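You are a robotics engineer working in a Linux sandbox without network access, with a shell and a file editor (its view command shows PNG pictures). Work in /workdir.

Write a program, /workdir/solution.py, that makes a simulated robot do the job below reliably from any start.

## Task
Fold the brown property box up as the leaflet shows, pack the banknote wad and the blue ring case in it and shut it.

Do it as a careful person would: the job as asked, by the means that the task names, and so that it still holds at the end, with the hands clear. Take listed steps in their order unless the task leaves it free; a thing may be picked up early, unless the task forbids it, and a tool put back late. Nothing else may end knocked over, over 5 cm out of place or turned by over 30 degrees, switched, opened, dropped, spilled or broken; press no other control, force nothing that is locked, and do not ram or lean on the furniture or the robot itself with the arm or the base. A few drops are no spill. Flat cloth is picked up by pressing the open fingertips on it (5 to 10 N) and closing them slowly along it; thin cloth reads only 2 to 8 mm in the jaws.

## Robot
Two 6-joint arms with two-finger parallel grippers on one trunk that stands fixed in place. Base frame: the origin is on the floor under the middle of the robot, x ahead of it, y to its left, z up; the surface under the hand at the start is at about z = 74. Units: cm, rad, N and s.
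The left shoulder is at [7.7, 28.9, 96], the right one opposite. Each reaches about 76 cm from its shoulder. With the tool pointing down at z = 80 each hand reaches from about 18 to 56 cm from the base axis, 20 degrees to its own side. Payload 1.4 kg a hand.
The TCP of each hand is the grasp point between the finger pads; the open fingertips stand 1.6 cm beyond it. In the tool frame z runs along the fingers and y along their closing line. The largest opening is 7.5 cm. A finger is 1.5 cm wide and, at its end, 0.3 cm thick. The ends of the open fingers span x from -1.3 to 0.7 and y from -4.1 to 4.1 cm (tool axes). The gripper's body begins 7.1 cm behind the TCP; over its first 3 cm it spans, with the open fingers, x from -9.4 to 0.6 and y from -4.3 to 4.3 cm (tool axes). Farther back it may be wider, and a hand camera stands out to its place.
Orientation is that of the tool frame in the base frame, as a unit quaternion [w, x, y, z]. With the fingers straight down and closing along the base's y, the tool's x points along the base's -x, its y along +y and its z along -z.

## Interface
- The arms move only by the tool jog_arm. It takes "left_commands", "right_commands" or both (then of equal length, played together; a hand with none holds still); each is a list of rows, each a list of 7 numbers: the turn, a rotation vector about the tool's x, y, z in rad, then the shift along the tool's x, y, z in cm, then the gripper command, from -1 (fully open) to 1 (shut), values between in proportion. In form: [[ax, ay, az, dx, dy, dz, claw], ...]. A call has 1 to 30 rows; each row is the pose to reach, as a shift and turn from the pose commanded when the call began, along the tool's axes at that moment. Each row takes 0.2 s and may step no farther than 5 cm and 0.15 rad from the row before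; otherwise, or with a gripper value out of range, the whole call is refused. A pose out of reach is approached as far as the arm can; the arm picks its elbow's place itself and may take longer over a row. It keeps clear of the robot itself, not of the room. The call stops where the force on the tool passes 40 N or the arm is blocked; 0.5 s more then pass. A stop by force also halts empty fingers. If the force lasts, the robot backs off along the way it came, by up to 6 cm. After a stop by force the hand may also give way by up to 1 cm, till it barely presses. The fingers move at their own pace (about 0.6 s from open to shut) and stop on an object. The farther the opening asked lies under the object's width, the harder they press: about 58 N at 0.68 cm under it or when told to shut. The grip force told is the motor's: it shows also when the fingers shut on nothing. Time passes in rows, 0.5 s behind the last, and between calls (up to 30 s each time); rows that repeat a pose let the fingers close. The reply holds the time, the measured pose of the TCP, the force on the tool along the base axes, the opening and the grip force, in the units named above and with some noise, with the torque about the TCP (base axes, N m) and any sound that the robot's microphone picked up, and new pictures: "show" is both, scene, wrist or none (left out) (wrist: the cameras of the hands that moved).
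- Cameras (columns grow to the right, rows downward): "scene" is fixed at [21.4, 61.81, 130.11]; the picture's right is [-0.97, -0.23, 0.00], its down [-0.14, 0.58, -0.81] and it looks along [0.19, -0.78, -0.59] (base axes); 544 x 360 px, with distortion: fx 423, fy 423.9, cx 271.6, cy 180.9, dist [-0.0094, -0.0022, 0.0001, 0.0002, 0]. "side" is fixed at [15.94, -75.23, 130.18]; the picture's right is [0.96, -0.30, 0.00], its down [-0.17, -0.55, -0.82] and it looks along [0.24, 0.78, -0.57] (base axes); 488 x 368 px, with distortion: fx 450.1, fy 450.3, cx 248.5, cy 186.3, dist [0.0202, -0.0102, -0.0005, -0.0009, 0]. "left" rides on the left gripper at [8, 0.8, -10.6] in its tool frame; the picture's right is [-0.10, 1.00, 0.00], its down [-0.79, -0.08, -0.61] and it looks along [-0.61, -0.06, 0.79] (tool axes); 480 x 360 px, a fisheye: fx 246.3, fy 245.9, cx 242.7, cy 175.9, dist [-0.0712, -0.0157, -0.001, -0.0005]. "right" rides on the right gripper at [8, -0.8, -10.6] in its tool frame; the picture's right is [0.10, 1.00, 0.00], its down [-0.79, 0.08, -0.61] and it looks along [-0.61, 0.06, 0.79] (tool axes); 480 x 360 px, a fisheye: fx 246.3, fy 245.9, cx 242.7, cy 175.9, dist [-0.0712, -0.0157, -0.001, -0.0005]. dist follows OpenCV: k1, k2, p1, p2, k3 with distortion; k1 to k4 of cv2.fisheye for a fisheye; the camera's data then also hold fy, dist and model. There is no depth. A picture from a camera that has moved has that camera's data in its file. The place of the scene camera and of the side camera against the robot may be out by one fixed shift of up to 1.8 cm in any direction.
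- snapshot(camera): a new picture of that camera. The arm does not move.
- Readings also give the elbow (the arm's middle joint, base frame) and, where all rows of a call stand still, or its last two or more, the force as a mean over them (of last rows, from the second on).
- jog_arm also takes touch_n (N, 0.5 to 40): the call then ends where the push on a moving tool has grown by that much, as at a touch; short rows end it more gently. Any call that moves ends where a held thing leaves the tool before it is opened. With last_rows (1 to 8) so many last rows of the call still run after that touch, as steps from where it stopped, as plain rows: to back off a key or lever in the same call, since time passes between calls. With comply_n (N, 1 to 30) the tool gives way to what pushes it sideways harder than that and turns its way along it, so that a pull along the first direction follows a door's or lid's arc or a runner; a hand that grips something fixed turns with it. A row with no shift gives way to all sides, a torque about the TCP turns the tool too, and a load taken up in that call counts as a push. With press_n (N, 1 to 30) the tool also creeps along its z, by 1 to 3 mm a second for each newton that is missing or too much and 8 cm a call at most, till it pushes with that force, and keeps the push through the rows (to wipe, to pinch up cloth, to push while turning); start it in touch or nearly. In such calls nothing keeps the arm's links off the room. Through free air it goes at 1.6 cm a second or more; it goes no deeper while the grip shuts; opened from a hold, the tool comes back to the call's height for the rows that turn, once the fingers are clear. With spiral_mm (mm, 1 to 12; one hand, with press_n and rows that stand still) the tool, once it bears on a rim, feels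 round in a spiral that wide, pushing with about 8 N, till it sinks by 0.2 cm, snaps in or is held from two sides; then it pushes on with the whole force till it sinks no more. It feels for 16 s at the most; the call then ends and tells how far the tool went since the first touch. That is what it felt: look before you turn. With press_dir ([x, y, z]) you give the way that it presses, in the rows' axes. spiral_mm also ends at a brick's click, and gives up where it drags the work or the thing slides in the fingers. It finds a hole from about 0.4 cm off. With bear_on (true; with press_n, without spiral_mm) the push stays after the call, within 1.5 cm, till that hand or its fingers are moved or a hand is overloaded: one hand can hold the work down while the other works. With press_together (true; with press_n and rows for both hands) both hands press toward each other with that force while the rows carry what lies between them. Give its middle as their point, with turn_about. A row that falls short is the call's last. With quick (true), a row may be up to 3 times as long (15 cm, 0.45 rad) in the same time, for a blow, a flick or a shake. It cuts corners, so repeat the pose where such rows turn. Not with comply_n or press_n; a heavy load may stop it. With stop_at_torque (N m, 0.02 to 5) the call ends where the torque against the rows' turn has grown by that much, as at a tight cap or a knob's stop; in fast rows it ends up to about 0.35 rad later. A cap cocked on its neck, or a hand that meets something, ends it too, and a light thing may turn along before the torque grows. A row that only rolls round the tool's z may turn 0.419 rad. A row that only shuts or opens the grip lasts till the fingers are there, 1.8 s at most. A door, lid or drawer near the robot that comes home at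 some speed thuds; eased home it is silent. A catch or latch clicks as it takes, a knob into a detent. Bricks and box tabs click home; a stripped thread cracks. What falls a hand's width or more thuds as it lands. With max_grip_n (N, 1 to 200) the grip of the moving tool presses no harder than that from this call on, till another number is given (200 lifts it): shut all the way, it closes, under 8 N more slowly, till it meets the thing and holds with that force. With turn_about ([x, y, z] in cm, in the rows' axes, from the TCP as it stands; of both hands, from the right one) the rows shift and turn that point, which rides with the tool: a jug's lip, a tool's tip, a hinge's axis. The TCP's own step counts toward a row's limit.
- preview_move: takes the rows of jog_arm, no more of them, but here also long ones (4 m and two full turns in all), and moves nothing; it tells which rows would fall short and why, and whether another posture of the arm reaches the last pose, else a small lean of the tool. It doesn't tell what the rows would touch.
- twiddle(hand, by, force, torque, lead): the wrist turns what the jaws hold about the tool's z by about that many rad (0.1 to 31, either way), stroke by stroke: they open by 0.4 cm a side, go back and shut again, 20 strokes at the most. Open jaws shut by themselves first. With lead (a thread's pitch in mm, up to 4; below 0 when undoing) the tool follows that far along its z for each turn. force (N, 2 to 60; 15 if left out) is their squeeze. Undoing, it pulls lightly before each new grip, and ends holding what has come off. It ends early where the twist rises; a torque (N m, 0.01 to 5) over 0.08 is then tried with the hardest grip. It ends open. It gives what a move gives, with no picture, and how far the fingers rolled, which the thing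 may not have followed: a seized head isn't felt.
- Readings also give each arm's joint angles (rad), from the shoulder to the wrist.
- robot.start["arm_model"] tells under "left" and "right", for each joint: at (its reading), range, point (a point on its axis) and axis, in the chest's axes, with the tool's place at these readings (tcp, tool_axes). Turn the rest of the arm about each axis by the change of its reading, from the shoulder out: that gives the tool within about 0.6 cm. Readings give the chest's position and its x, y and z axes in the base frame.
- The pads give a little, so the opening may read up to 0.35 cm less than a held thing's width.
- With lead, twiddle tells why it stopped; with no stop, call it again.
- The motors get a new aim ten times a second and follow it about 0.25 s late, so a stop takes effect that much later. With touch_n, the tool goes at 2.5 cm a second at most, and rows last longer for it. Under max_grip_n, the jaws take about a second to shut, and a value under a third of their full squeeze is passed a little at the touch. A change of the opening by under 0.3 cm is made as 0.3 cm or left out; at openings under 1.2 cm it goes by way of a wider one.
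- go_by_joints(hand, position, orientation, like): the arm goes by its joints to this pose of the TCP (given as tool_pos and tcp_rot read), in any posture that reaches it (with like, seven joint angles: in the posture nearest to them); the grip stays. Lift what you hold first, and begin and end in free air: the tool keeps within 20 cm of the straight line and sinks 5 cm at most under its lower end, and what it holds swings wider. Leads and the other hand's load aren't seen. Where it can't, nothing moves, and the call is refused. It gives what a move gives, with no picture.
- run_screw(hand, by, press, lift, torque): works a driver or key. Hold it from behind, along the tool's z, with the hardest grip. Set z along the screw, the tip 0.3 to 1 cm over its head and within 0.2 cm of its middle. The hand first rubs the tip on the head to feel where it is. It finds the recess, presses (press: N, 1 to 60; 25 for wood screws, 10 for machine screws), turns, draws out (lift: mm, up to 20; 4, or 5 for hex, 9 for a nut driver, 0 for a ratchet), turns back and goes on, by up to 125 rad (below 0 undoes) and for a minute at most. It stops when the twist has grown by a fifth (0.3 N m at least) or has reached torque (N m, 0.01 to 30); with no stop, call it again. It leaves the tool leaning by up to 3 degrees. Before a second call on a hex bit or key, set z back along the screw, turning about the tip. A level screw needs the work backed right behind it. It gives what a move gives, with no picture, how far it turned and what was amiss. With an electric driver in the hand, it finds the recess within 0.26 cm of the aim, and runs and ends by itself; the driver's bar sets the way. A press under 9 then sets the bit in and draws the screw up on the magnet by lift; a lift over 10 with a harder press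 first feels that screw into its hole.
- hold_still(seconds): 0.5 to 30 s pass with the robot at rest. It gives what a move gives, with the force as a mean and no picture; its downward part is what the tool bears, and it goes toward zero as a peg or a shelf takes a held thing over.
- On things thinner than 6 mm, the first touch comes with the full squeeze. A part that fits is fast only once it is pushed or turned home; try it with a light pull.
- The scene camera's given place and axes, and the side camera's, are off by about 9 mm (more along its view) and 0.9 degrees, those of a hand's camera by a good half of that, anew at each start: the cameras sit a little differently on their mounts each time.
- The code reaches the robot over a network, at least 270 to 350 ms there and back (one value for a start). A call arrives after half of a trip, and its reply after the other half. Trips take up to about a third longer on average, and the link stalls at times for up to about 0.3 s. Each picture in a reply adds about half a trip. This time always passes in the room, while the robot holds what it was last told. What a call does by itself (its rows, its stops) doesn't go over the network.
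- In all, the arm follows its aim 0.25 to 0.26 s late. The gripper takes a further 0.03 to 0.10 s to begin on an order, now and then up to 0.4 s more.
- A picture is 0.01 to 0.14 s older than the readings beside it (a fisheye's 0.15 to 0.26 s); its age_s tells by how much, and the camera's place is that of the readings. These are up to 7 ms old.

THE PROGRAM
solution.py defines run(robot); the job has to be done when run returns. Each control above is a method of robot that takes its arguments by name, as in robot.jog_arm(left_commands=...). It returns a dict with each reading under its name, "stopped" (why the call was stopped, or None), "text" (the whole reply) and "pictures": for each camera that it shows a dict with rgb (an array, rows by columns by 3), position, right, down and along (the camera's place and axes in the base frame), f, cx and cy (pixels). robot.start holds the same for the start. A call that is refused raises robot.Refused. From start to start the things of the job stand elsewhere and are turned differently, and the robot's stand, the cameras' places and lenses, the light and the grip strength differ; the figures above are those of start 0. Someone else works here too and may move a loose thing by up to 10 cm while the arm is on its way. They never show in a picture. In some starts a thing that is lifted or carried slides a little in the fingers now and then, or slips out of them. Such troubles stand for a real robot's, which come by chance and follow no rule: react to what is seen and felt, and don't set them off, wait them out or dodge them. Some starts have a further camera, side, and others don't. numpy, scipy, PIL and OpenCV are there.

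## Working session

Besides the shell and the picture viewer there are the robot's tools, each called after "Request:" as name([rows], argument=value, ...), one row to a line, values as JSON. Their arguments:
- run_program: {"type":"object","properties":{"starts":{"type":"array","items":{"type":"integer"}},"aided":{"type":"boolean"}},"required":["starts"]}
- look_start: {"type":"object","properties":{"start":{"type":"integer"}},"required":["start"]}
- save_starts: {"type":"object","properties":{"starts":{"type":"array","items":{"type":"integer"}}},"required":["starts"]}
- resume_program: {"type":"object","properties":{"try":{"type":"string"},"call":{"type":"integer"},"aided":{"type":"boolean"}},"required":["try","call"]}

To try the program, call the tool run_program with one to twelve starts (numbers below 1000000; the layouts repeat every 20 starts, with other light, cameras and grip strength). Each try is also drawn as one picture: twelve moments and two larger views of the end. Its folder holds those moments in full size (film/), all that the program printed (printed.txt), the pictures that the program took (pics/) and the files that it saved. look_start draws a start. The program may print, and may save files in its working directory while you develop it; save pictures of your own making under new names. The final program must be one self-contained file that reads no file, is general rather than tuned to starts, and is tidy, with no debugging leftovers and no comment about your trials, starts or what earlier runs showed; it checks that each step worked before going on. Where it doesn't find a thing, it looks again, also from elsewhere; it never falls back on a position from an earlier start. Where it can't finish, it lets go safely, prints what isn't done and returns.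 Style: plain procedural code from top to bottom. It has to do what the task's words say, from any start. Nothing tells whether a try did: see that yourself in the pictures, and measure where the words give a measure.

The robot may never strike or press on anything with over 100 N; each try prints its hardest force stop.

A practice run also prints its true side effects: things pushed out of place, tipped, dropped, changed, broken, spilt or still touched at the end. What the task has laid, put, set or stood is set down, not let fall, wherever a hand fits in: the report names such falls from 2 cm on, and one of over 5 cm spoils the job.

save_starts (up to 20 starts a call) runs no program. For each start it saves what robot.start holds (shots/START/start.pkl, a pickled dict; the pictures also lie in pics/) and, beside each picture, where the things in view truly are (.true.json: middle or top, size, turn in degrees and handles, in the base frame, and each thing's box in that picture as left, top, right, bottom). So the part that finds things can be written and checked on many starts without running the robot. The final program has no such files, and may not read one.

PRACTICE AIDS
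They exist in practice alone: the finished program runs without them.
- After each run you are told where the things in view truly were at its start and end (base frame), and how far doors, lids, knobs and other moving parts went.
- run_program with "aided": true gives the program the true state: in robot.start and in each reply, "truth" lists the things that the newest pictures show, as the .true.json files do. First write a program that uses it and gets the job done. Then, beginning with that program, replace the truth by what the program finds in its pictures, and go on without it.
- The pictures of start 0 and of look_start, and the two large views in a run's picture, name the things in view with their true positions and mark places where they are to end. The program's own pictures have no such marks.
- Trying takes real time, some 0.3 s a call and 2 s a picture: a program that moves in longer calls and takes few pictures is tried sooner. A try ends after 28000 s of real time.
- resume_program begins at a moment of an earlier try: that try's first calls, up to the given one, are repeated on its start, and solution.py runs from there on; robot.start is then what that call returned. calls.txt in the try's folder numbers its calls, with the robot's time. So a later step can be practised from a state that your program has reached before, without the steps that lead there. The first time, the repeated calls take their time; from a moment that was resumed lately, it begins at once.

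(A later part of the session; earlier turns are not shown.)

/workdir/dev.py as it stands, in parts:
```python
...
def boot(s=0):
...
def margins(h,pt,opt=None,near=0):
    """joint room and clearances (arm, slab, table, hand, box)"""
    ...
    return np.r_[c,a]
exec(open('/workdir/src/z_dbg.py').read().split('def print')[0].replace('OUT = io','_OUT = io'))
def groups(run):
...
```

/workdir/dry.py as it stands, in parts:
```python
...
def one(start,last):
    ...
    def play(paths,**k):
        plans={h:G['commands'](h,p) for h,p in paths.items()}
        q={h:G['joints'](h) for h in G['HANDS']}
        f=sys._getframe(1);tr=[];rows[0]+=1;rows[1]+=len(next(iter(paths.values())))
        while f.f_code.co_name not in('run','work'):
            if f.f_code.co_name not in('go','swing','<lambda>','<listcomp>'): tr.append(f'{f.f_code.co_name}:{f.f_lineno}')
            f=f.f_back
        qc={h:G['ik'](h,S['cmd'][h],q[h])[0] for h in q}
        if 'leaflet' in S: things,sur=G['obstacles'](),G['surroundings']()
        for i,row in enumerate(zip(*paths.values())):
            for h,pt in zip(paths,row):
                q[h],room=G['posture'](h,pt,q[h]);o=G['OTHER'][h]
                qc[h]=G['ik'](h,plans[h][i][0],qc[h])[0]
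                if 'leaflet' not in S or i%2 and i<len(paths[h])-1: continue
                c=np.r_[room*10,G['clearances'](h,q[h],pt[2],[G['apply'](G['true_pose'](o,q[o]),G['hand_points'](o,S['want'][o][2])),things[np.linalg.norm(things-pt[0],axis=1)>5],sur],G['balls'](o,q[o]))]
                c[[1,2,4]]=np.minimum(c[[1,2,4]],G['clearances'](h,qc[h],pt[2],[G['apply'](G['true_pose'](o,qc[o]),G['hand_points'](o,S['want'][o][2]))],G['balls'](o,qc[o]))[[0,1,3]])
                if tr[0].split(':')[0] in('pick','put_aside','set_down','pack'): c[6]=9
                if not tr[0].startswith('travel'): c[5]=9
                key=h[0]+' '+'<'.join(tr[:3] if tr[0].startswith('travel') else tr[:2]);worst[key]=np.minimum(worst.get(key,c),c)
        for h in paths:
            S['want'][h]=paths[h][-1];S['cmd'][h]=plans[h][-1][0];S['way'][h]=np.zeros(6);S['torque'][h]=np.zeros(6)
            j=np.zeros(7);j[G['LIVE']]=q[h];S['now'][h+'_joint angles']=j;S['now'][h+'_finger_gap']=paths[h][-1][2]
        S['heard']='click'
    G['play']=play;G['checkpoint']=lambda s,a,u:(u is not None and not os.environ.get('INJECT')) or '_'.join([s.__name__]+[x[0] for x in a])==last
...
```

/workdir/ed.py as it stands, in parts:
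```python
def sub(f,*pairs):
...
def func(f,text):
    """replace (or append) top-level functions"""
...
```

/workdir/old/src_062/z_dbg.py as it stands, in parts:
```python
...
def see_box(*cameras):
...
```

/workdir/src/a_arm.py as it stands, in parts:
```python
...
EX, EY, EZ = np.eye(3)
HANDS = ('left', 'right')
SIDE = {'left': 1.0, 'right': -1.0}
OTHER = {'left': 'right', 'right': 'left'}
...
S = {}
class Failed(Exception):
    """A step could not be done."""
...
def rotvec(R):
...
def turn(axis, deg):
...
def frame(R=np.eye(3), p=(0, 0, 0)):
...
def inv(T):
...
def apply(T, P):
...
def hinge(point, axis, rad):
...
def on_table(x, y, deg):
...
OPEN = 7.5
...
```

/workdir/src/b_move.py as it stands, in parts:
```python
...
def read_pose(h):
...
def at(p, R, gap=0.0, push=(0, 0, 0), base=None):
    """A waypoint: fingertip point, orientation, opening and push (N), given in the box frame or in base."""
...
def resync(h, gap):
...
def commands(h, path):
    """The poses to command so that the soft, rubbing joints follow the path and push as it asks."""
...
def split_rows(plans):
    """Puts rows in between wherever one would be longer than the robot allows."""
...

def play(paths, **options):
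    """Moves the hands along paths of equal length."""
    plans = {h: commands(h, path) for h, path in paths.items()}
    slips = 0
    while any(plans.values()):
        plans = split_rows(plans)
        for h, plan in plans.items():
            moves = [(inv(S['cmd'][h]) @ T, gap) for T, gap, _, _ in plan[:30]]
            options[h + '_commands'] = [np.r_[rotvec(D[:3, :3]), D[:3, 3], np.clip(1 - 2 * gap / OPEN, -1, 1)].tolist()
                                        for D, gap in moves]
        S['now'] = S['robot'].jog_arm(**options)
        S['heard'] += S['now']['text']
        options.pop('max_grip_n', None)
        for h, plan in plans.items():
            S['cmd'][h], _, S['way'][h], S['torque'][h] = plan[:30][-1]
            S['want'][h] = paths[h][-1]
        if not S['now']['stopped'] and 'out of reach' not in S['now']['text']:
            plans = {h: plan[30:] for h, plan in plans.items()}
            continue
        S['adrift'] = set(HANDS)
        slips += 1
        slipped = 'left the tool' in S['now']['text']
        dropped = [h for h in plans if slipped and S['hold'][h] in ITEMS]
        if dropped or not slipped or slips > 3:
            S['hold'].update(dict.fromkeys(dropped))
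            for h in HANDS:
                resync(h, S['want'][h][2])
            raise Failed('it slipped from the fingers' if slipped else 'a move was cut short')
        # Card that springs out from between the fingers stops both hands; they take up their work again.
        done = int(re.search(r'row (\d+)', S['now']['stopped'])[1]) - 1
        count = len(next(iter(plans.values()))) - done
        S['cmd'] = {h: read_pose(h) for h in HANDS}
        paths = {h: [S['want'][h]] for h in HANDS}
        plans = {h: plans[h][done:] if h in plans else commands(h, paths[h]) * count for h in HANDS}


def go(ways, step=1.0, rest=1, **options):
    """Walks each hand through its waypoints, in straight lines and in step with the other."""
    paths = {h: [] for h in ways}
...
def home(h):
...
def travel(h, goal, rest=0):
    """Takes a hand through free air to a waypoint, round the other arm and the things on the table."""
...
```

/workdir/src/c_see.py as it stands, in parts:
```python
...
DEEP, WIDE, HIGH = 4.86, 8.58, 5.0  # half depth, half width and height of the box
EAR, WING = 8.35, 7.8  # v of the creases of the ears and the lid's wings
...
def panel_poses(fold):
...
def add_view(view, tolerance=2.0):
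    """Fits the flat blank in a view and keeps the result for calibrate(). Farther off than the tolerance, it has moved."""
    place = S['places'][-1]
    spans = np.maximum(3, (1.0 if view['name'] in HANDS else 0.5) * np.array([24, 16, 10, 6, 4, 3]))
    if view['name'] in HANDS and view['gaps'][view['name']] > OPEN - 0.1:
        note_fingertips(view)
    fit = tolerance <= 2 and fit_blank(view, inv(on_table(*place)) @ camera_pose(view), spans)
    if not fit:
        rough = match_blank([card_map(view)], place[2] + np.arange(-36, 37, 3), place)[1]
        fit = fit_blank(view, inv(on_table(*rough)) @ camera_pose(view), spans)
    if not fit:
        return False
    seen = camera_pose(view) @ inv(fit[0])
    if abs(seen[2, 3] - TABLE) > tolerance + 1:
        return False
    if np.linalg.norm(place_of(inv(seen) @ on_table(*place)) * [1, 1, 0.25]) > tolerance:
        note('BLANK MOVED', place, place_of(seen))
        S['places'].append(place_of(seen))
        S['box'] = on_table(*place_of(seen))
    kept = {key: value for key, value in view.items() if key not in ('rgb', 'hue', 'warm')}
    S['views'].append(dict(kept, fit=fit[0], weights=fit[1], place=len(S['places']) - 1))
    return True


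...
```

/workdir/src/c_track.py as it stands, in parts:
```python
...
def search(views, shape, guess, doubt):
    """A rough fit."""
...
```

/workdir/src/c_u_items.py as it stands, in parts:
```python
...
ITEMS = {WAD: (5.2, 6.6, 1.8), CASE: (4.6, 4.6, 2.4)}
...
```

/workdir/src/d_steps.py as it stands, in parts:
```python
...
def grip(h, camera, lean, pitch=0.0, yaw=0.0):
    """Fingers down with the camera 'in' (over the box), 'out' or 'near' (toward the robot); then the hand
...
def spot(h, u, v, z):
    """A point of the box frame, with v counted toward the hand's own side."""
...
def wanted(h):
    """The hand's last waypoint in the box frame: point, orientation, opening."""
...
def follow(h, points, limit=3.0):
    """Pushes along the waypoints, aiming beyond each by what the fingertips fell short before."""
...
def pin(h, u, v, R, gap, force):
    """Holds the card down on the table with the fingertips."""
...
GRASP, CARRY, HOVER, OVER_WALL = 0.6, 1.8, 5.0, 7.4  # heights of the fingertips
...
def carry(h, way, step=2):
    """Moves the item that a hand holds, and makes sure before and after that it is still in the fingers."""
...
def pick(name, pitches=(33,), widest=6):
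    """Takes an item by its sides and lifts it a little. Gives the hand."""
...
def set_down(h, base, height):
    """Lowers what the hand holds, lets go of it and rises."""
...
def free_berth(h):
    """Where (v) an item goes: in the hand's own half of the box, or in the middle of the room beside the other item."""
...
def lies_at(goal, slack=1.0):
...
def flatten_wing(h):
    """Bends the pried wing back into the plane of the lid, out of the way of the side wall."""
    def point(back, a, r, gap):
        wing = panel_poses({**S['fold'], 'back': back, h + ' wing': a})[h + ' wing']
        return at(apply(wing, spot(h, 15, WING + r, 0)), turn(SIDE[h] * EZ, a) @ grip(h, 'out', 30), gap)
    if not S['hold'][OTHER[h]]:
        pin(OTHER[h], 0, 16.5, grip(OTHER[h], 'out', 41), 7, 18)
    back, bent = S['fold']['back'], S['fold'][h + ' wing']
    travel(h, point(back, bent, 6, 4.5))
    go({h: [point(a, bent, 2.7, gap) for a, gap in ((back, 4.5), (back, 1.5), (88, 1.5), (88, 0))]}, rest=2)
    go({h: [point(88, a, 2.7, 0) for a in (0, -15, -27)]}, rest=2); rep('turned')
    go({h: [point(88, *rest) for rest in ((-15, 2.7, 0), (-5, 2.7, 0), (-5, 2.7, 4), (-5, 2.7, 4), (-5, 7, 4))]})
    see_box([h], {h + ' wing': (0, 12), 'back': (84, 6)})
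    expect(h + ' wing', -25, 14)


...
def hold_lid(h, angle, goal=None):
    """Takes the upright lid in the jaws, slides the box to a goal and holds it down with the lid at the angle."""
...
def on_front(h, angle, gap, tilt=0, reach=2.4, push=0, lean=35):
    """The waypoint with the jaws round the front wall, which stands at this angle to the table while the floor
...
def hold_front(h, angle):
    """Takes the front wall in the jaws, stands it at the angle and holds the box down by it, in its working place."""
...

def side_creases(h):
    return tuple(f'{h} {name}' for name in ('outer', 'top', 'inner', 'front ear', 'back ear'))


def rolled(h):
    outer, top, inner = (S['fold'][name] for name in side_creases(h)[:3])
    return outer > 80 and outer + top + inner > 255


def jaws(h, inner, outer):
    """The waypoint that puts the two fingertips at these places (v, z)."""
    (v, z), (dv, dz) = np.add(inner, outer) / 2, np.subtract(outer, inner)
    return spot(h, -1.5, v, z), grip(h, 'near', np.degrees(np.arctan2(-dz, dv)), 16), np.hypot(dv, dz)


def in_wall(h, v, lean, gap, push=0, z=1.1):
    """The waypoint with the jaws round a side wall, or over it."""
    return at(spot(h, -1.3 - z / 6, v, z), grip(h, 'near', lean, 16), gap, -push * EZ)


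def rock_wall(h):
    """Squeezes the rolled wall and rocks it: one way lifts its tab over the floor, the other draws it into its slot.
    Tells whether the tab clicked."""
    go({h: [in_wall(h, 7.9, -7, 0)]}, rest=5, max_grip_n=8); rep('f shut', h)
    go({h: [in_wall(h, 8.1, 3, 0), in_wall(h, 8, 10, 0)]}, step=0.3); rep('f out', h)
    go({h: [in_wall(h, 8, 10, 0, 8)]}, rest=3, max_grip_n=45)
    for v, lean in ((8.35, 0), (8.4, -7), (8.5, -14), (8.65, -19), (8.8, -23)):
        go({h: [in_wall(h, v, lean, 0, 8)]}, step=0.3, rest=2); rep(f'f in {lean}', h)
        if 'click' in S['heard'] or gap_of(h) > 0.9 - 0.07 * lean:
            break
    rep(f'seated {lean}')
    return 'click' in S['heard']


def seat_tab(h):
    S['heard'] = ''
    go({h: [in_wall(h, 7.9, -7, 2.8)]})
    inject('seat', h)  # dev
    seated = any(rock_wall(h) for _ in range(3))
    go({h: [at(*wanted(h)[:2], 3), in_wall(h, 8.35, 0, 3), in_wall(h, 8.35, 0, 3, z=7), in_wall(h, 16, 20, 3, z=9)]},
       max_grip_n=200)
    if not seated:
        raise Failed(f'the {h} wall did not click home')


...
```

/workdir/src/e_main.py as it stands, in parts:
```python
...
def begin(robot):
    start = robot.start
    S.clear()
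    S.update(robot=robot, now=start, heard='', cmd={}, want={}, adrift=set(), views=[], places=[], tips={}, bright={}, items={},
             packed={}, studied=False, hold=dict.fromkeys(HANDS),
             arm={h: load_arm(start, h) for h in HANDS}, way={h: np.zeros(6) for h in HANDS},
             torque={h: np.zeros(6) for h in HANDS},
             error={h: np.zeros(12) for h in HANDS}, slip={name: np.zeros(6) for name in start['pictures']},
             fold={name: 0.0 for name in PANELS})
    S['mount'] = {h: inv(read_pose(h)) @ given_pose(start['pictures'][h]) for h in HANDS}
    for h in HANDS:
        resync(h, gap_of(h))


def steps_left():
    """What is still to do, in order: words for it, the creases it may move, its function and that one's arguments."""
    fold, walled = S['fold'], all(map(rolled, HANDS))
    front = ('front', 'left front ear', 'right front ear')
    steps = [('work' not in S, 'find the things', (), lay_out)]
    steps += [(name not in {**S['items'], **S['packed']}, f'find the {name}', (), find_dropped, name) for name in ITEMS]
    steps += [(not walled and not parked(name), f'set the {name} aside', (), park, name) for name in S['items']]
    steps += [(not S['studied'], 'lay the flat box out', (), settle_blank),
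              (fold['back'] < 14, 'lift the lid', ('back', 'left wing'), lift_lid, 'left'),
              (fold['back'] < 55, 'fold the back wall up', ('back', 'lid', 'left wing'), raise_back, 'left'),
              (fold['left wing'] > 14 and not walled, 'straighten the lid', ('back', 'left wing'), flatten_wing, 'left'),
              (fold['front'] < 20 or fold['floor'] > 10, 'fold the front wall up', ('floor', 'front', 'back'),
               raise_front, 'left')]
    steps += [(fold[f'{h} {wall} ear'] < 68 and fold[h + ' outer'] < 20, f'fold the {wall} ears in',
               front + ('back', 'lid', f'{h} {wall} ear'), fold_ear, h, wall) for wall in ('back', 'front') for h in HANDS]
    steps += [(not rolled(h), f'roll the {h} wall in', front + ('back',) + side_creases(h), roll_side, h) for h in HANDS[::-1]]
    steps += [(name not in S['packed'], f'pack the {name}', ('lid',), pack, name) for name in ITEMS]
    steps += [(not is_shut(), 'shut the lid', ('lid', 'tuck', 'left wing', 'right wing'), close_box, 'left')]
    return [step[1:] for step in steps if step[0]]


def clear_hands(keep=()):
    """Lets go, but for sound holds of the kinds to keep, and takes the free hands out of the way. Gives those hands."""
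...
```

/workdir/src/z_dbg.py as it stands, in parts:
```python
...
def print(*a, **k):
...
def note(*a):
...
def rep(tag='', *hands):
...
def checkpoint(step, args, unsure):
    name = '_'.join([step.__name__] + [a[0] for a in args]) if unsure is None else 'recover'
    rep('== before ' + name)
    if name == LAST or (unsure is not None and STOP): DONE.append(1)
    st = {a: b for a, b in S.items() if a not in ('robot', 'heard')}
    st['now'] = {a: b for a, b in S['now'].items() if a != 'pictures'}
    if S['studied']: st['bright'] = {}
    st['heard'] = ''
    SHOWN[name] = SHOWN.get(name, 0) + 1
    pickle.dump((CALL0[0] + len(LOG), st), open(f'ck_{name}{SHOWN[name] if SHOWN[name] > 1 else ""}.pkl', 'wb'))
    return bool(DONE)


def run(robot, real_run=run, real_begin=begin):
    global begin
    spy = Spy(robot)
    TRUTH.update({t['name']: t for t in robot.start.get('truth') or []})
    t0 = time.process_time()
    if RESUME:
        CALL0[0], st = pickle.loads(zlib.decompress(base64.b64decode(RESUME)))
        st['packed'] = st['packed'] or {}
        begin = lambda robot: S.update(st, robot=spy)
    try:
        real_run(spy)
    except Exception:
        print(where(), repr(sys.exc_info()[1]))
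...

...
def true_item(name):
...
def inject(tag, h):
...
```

View /workdir/m.png

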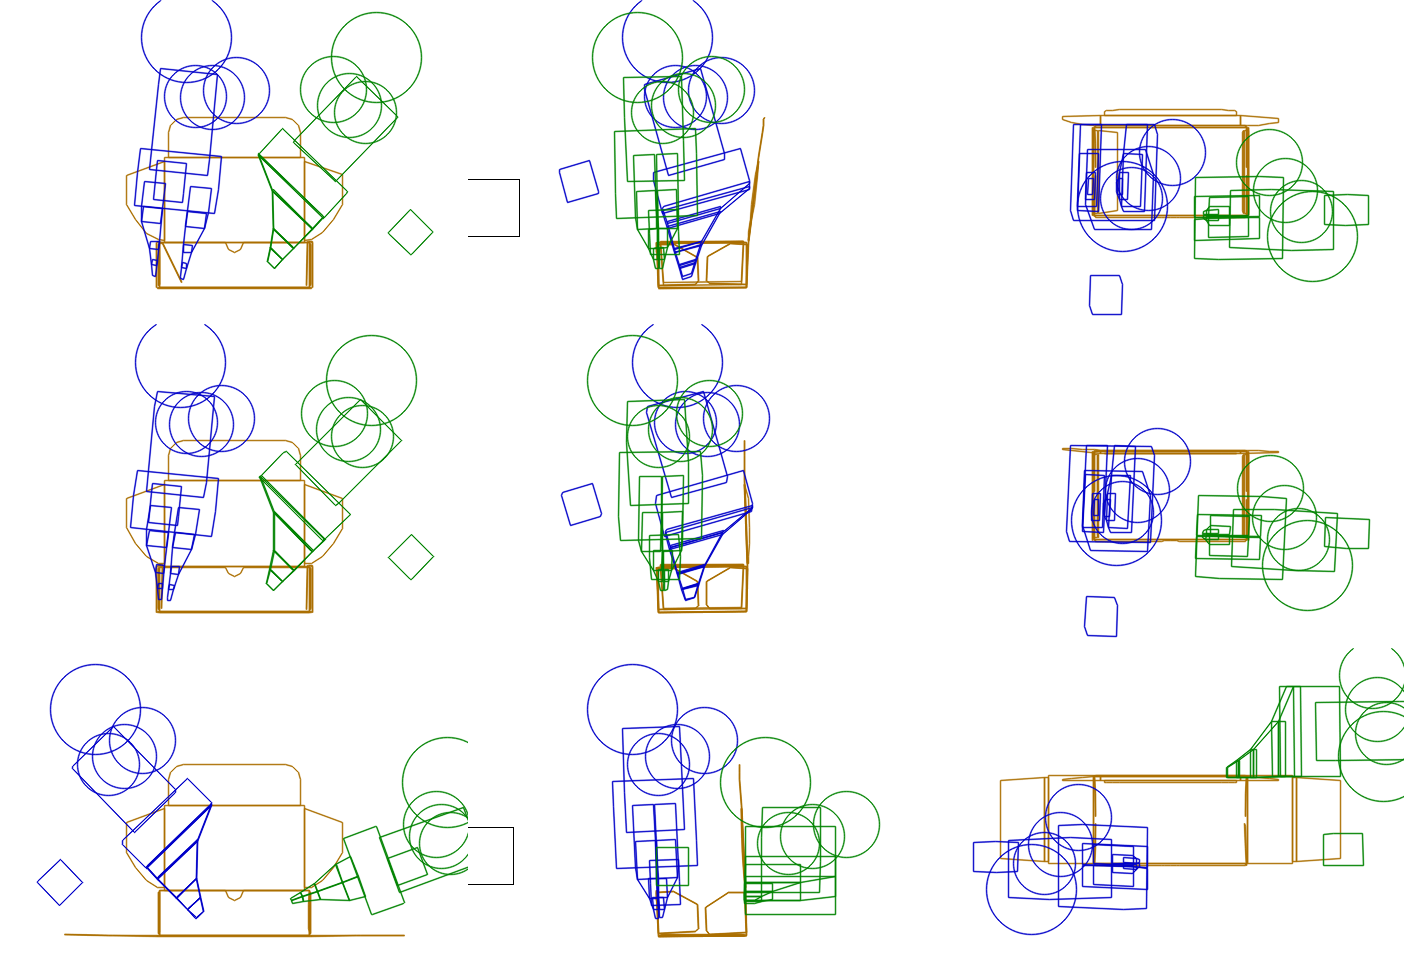

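```bash
cd /workdir && cat > _e.py <<'EOF'
from ed import *
sub('c_see.py',"> tolerance + 1:","> 3.5:")
sub('e_main.py',"heard='', ","clicked=set(), ")
sub('z_dbg.py',"    st['heard'] = ''\n","","        st['packed'] = st['packed'] or {}\n","        st.setdefault('clicked', {h for h in HANDS if st['fold'][h + ' inner'] > 70})\n")
sub('/workdir/dry.py',"S['heard']='click'","S['clicked']|=set(paths) if tr[0].startswith('rock') else set()")
func('b_move.py','''
def play(paths, **options):
    """Moves the hands along paths of equal length."""
    plans = {h: commands(h, path) for h, path in paths.items()}
    moving, stops = set(paths), 0
    while any(plans.values()):
        plans = split_rows(plans)
        for h, plan in plans.items():
            moves = [(inv(S['cmd'][h]) @ T, gap) for T, gap, _, _ in plan[:30]]
            options[h + '_commands'] = [np.r_[rotvec(D[:3, :3]), D[:3, 3], np.clip(1 - 2 * gap / OPEN, -1, 1)].tolist()
                                        for D, gap in moves]
        S['now'] = S['robot'].jog_arm(**options)
        options.pop('max_grip_n', None)
        if 'click' in S['now']['text']:
            S['clicked'] |= moving
        for h, plan in plans.items():
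            S['cmd'][h], _, S['way'][h], S['torque'][h] = plan[:30][-1]
            S['want'][h] = paths[h][-1]
        if not S['now']['stopped'] and 'out of reach' not in S['now']['text']:
            plans = {h: plan[30:] for h, plan in plans.items()}
            continue
        S['adrift'] = set(HANDS)
        stops += 1
        stop = re.search(r'row (\\d+) \\((\\w+) hand', S['now']['text'])
        slipped = 'left the tool' in S['now']['text']
        dropped = [h for h in moving if slipped and S['hold'][h] in ITEMS]
        if dropped or stops > 3 or not stop or (stop[2] in moving and not slipped):
            S['hold'].update(dict.fromkeys(dropped))
            for h in HANDS:
                resync(h, S['want'][h][2])
            raise Failed('it slipped from the fingers' if slipped else 'a move was cut short')
        # Card that springs out of the fingers or jolts the holding hand stops both hands; they take up their work again.
        done = int(stop[1]) - 1
        count = len(next(iter(plans.values()))) - done
        S['cmd'] = {h: read_pose(h) for h in HANDS}
        paths = {h: [S['want'][h]] for h in HANDS}
        plans = {h: plans[h][done:] if h in plans else commands(h, paths[h]) * count for h in HANDS}
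''')
func('d_steps.py','''
def rolled(h):
    """Whether a side wall is in its place, be its tab home or not."""
    outer, top, inner = (S['fold'][name] for name in side_creases(h)[:3])
    return outer > 80 and outer + top + inner > 255


def seat_tab(h):
    go({h: [in_wall(h, 7.9, -7, 2.8)]})
    inject('seat', h)  # dev
    for _ in range(3):
        rock_wall(h)
        if h in S['clicked']:
            break
    go({h: [at(*wanted(h)[:2], 3), in_wall(h, 8.35, 0, 3), in_wall(h, 8.35, 0, 3, z=7), in_wall(h, 16, 20, 3, z=9)]},
       max_grip_n=200)


def roll_side(h):
    """Gets the fingers under a side flap, stands it up and rolls it over the ears until its tab is home."""
    o, was_rolled = OTHER[h], rolled(h)
    S['clicked'].discard(h)
    hold_front(o, 88)
    R = grip(h, 'near', 55, 28)
    travel(h, at(spot(h, 0, 22, 1.5), R))
    held = wanted(o)
    tilted = S['box'] @ hinge(spot(o, 0, WIDE, 0), SIDE[h] * EX, np.radians(8))
    go({o: [at(*held, -2 * EZ), at(*held, -2 * EZ, base=tilted)]})
    go({h: [at(spot(h, 0, 20, 0.6), R), at(spot(h, 0, 16.5, 0.6), R), at(spot(h, 0, 16.5, 2), R)]})
    go({o: [at(*held, -2 * EZ), at(*held, -12 * EZ)]})
    go({h: [at(*jaws(h, *pair)) for pair in STAND_UP]}); rep('up', h)
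    follow(h, [jaws(h, *pair) for pair in ROLL_OVER], 4); rep('rolled', h)
    seat_tab(h)
    see_box([h], {'back': (87, 5), h + ' wing': (S['fold'][h + ' wing'], 35), **dict.fromkeys(side_creases(h), (90, 3))})
    if not rolled(h):
        raise Failed(f'the {h} wall has sprung open')
    if was_rolled:  # a wall that stays put through all this without a click was home already
        S['clicked'].add(h)
    if h not in S['clicked']:
        raise Failed(f'the {h} wall did not click home')


def pack(name):
    clear_hands()
    if not lies_at(S['work'], 3):
        hold_lid('left' if S['box'][1, 3] > 0 else 'right', 88, S['work'])
        clear_hands()
    h = pick(name)
    v = free_berth(h)
    carry(h, [at(spot(h, -1, 18, CARRY), S['grasp'])])
    see_box([OTHER[h]])
    travel(OTHER[h], home(OTHER[h]))
    if not lies_at(S['work'], 4):
        raise Failed('the box has moved')
    carry(h, [at(p, S['grasp']) for p in (spot(h, -1, 18, OVER_WALL), (-1, v, OVER_WALL), (0, v, OVER_WALL - 0.4))])
    inject('over', h)  # dev
    set_down(h, S['box'] @ frame(p=(0.1, v, 0)), 9)
    note('packed', true_item(name))
    S['packed'][name] = np.array([0.1, v, 90])
    travel(h, home(h))
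''')
sub('d_steps.py',"""def side_creases(h):""","""# Places (v, z) of the inner and the outer fingertip, by which a side flap is stood up and rolled over.
STAND_UP = [((15.8, 3.2), (16.3, 2.4)), ((14, 5.4), (15.5, 2.7)), ((11.8, 7), (13.8, 3)), ((9.5, 7.6), (11.8, 3)),
            ((8.2, 7.9), (10.4, 3))]
ROLL_OVER = [((6.8, 7.9), (9.2, 3)), ((5.8, 7.1), (8.8, 3)), ((5.3, 6), (8.7, 3)), ((5.2, 4.8), (8.7, 3)),
             ((5.4, 3.8), (8.7, 2.8)), ((5.9, 2.9), (8.7, 2.5)), ((6.5, 2.2), (8.7, 2.1))]


def side_creases(h):""","np.degrees(np.arctan2(-dz, dv)), 16)","np.degrees(np.arctan2(-dz, dv)), 23)","grip(h, 'near', lean, 16)","grip(h, 'near', lean, 21)",
", (8.65, -19), (8.8, -23))",", (8.65, -19))","if 'click' in S['heard'] or","if h in S['clicked'] or",
"""    rep(f'seated {lean}')
    return 'click' in S['heard']
""","""    rep(f'seated {lean}')
""","""into its slot.
    Tells whether the tab clicked.\"""","into its slot.\"",
"""    if not S['hold'][OTHER[h]]:
        pin(OTHER[h], 0, 16.5""","""    if S['fold']['front'] > 20:
        hold_front(OTHER[h], 88)
    elif not S['hold'][OTHER[h]]:
        pin(OTHER[h], 0, 16.5""","Bends the pried wing back into the plane of the lid, out of the way of the side wall.","Bends a wing back into the plane of the lid, out of the way of the hands.")
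sub('e_main.py',"""              (fold['left wing'] > 14 and not walled, 'straighten the lid', ('back', 'left wing'), flatten_wing, 'left'),
              (fold['front'] < 20 or""","""    steps += [(fold[h + ' wing'] > 14 and len(S['packed']) < len(ITEMS), 'straighten the lid', ('back', h + ' wing'),
               flatten_wing, h) for h in HANDS]
    steps += [(fold['front'] < 20 or""","raise_back, 'left'),\n","raise_back, 'left')]\n",
"""(not rolled(h), f'roll the {h} wall in', front + ('back',) + side_creases(h), roll_side, h) for""",
"""(not rolled(h) or h not in S['clicked'], f'roll the {h} wall in',
               front + ('back', h + ' wing') + side_creases(h), roll_side, h) for""",
"f'pack the {name}', ('lid',), pack","f'pack the {name}', ('lid', 'left wing', 'right wing'), pack")
EOF
python3 _e.py; ./final.py /tmp/f.py; cat > _t.py <<'EOF'
from dev import *
boot(45);S['leaflet']=np.array([[200,0.]])
S['fold'].update(back=88,front=88);h='left'
def point(back, a, r, gap):
    wing = panel_poses({**S['fold'], 'back': back, h + ' wing': a})[h + ' wing']
    return at(apply(wing, spot(h, 15, WING + r, 0)), turn(SIDE[h] * EZ, a) @ grip(h, 'out', 30), gap)
for x in (37,43):
  S['box']=on_table(x,0,0)
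  for a in (-27,0,30,50,70,95): print(x,a,margins(h,point(88,a,6,4.5),on_front('right',88,0,lean=44))[:5],margins(h,point(88,a,2.7,4.5),on_front('right',88,0,lean=44))[:5])
EOF
python3 _t.py
```

```text
unused [] twice set()
block_shape undefined set() unused {'angles'}
lines 1970 long [1884]
37 -27 [ 0.28 17.24 25.56  9.88 13.35] [ 0.36 13.96 24.21  9.94 10.92]
37 0 [ 0.78 15.83 22.49  9.98 12.61] [ 0.81 13.04 22.49  9.98 10.32]
37 30 [ 0.96 13.9  15.83 10.08 11.98] [ 1.07 11.99 17.38 10.03 10.43]
37 50 [ 0.85 12.61 10.66 10.14 11.16] [ 0.99 11.44 12.92 10.05  9.94]
37 70 [ 0.86 11.52  7.48 10.18  9.62] [ 1.   10.23  9.99 10.07  8.73]
37 95 [ 1.02  7.45  6.34 10.19  5.6 ] [ 1.08  7.44  8.8  10.08  5.81]
43 -27 [ 0.08 17.24 31.06  9.88 13.35] [ 0.17 14.12 29.75  9.94 10.92]
43 0 [ 0.63 15.83 28.3   9.98 12.61] [ 0.65 13.04 28.3   9.98 10.32]
43 30 [ 1.06 13.9  21.59 10.08 11.98] [ 1.03 11.99 23.18 10.03 10.43]
43 50 [ 1.1  12.61 16.2  10.14 11.16] [ 1.16 11.68 18.59 10.05  9.94]
43 70 [ 1.08 11.52 12.64 10.18  9.62] [ 1.18 10.23 15.49 10.07  8.73]
43 95 [ 1.05  7.45 11.22 10.19  5.6 ] [ 1.03  7.44 14.18 10.08  5.81]
```

```bash
cd /workdir && python3 - <<'EOF'
from ed import *
sub('e_main.py',"""bright={}, items={},
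             packed={},""","""bright={},
             items={}, packed={},""")
EOF
export OMP_NUM_THREADS=1 OPENBLAS_NUM_THREADS=1; INJECT="seat" ./dry.py 45,56; ./build.py; cp -r src old/src_076
```

```text
room*10,arm,slab,table,hand,box,things
== 45 moves,rows [335, 3013]
Trying to roll the right wall in: injected.
The box is folded, packed and shut.
== 56 moves,rows [330, 2990]
Trying to roll the right wall in: injected.
The box is folded, packed and shut.
```

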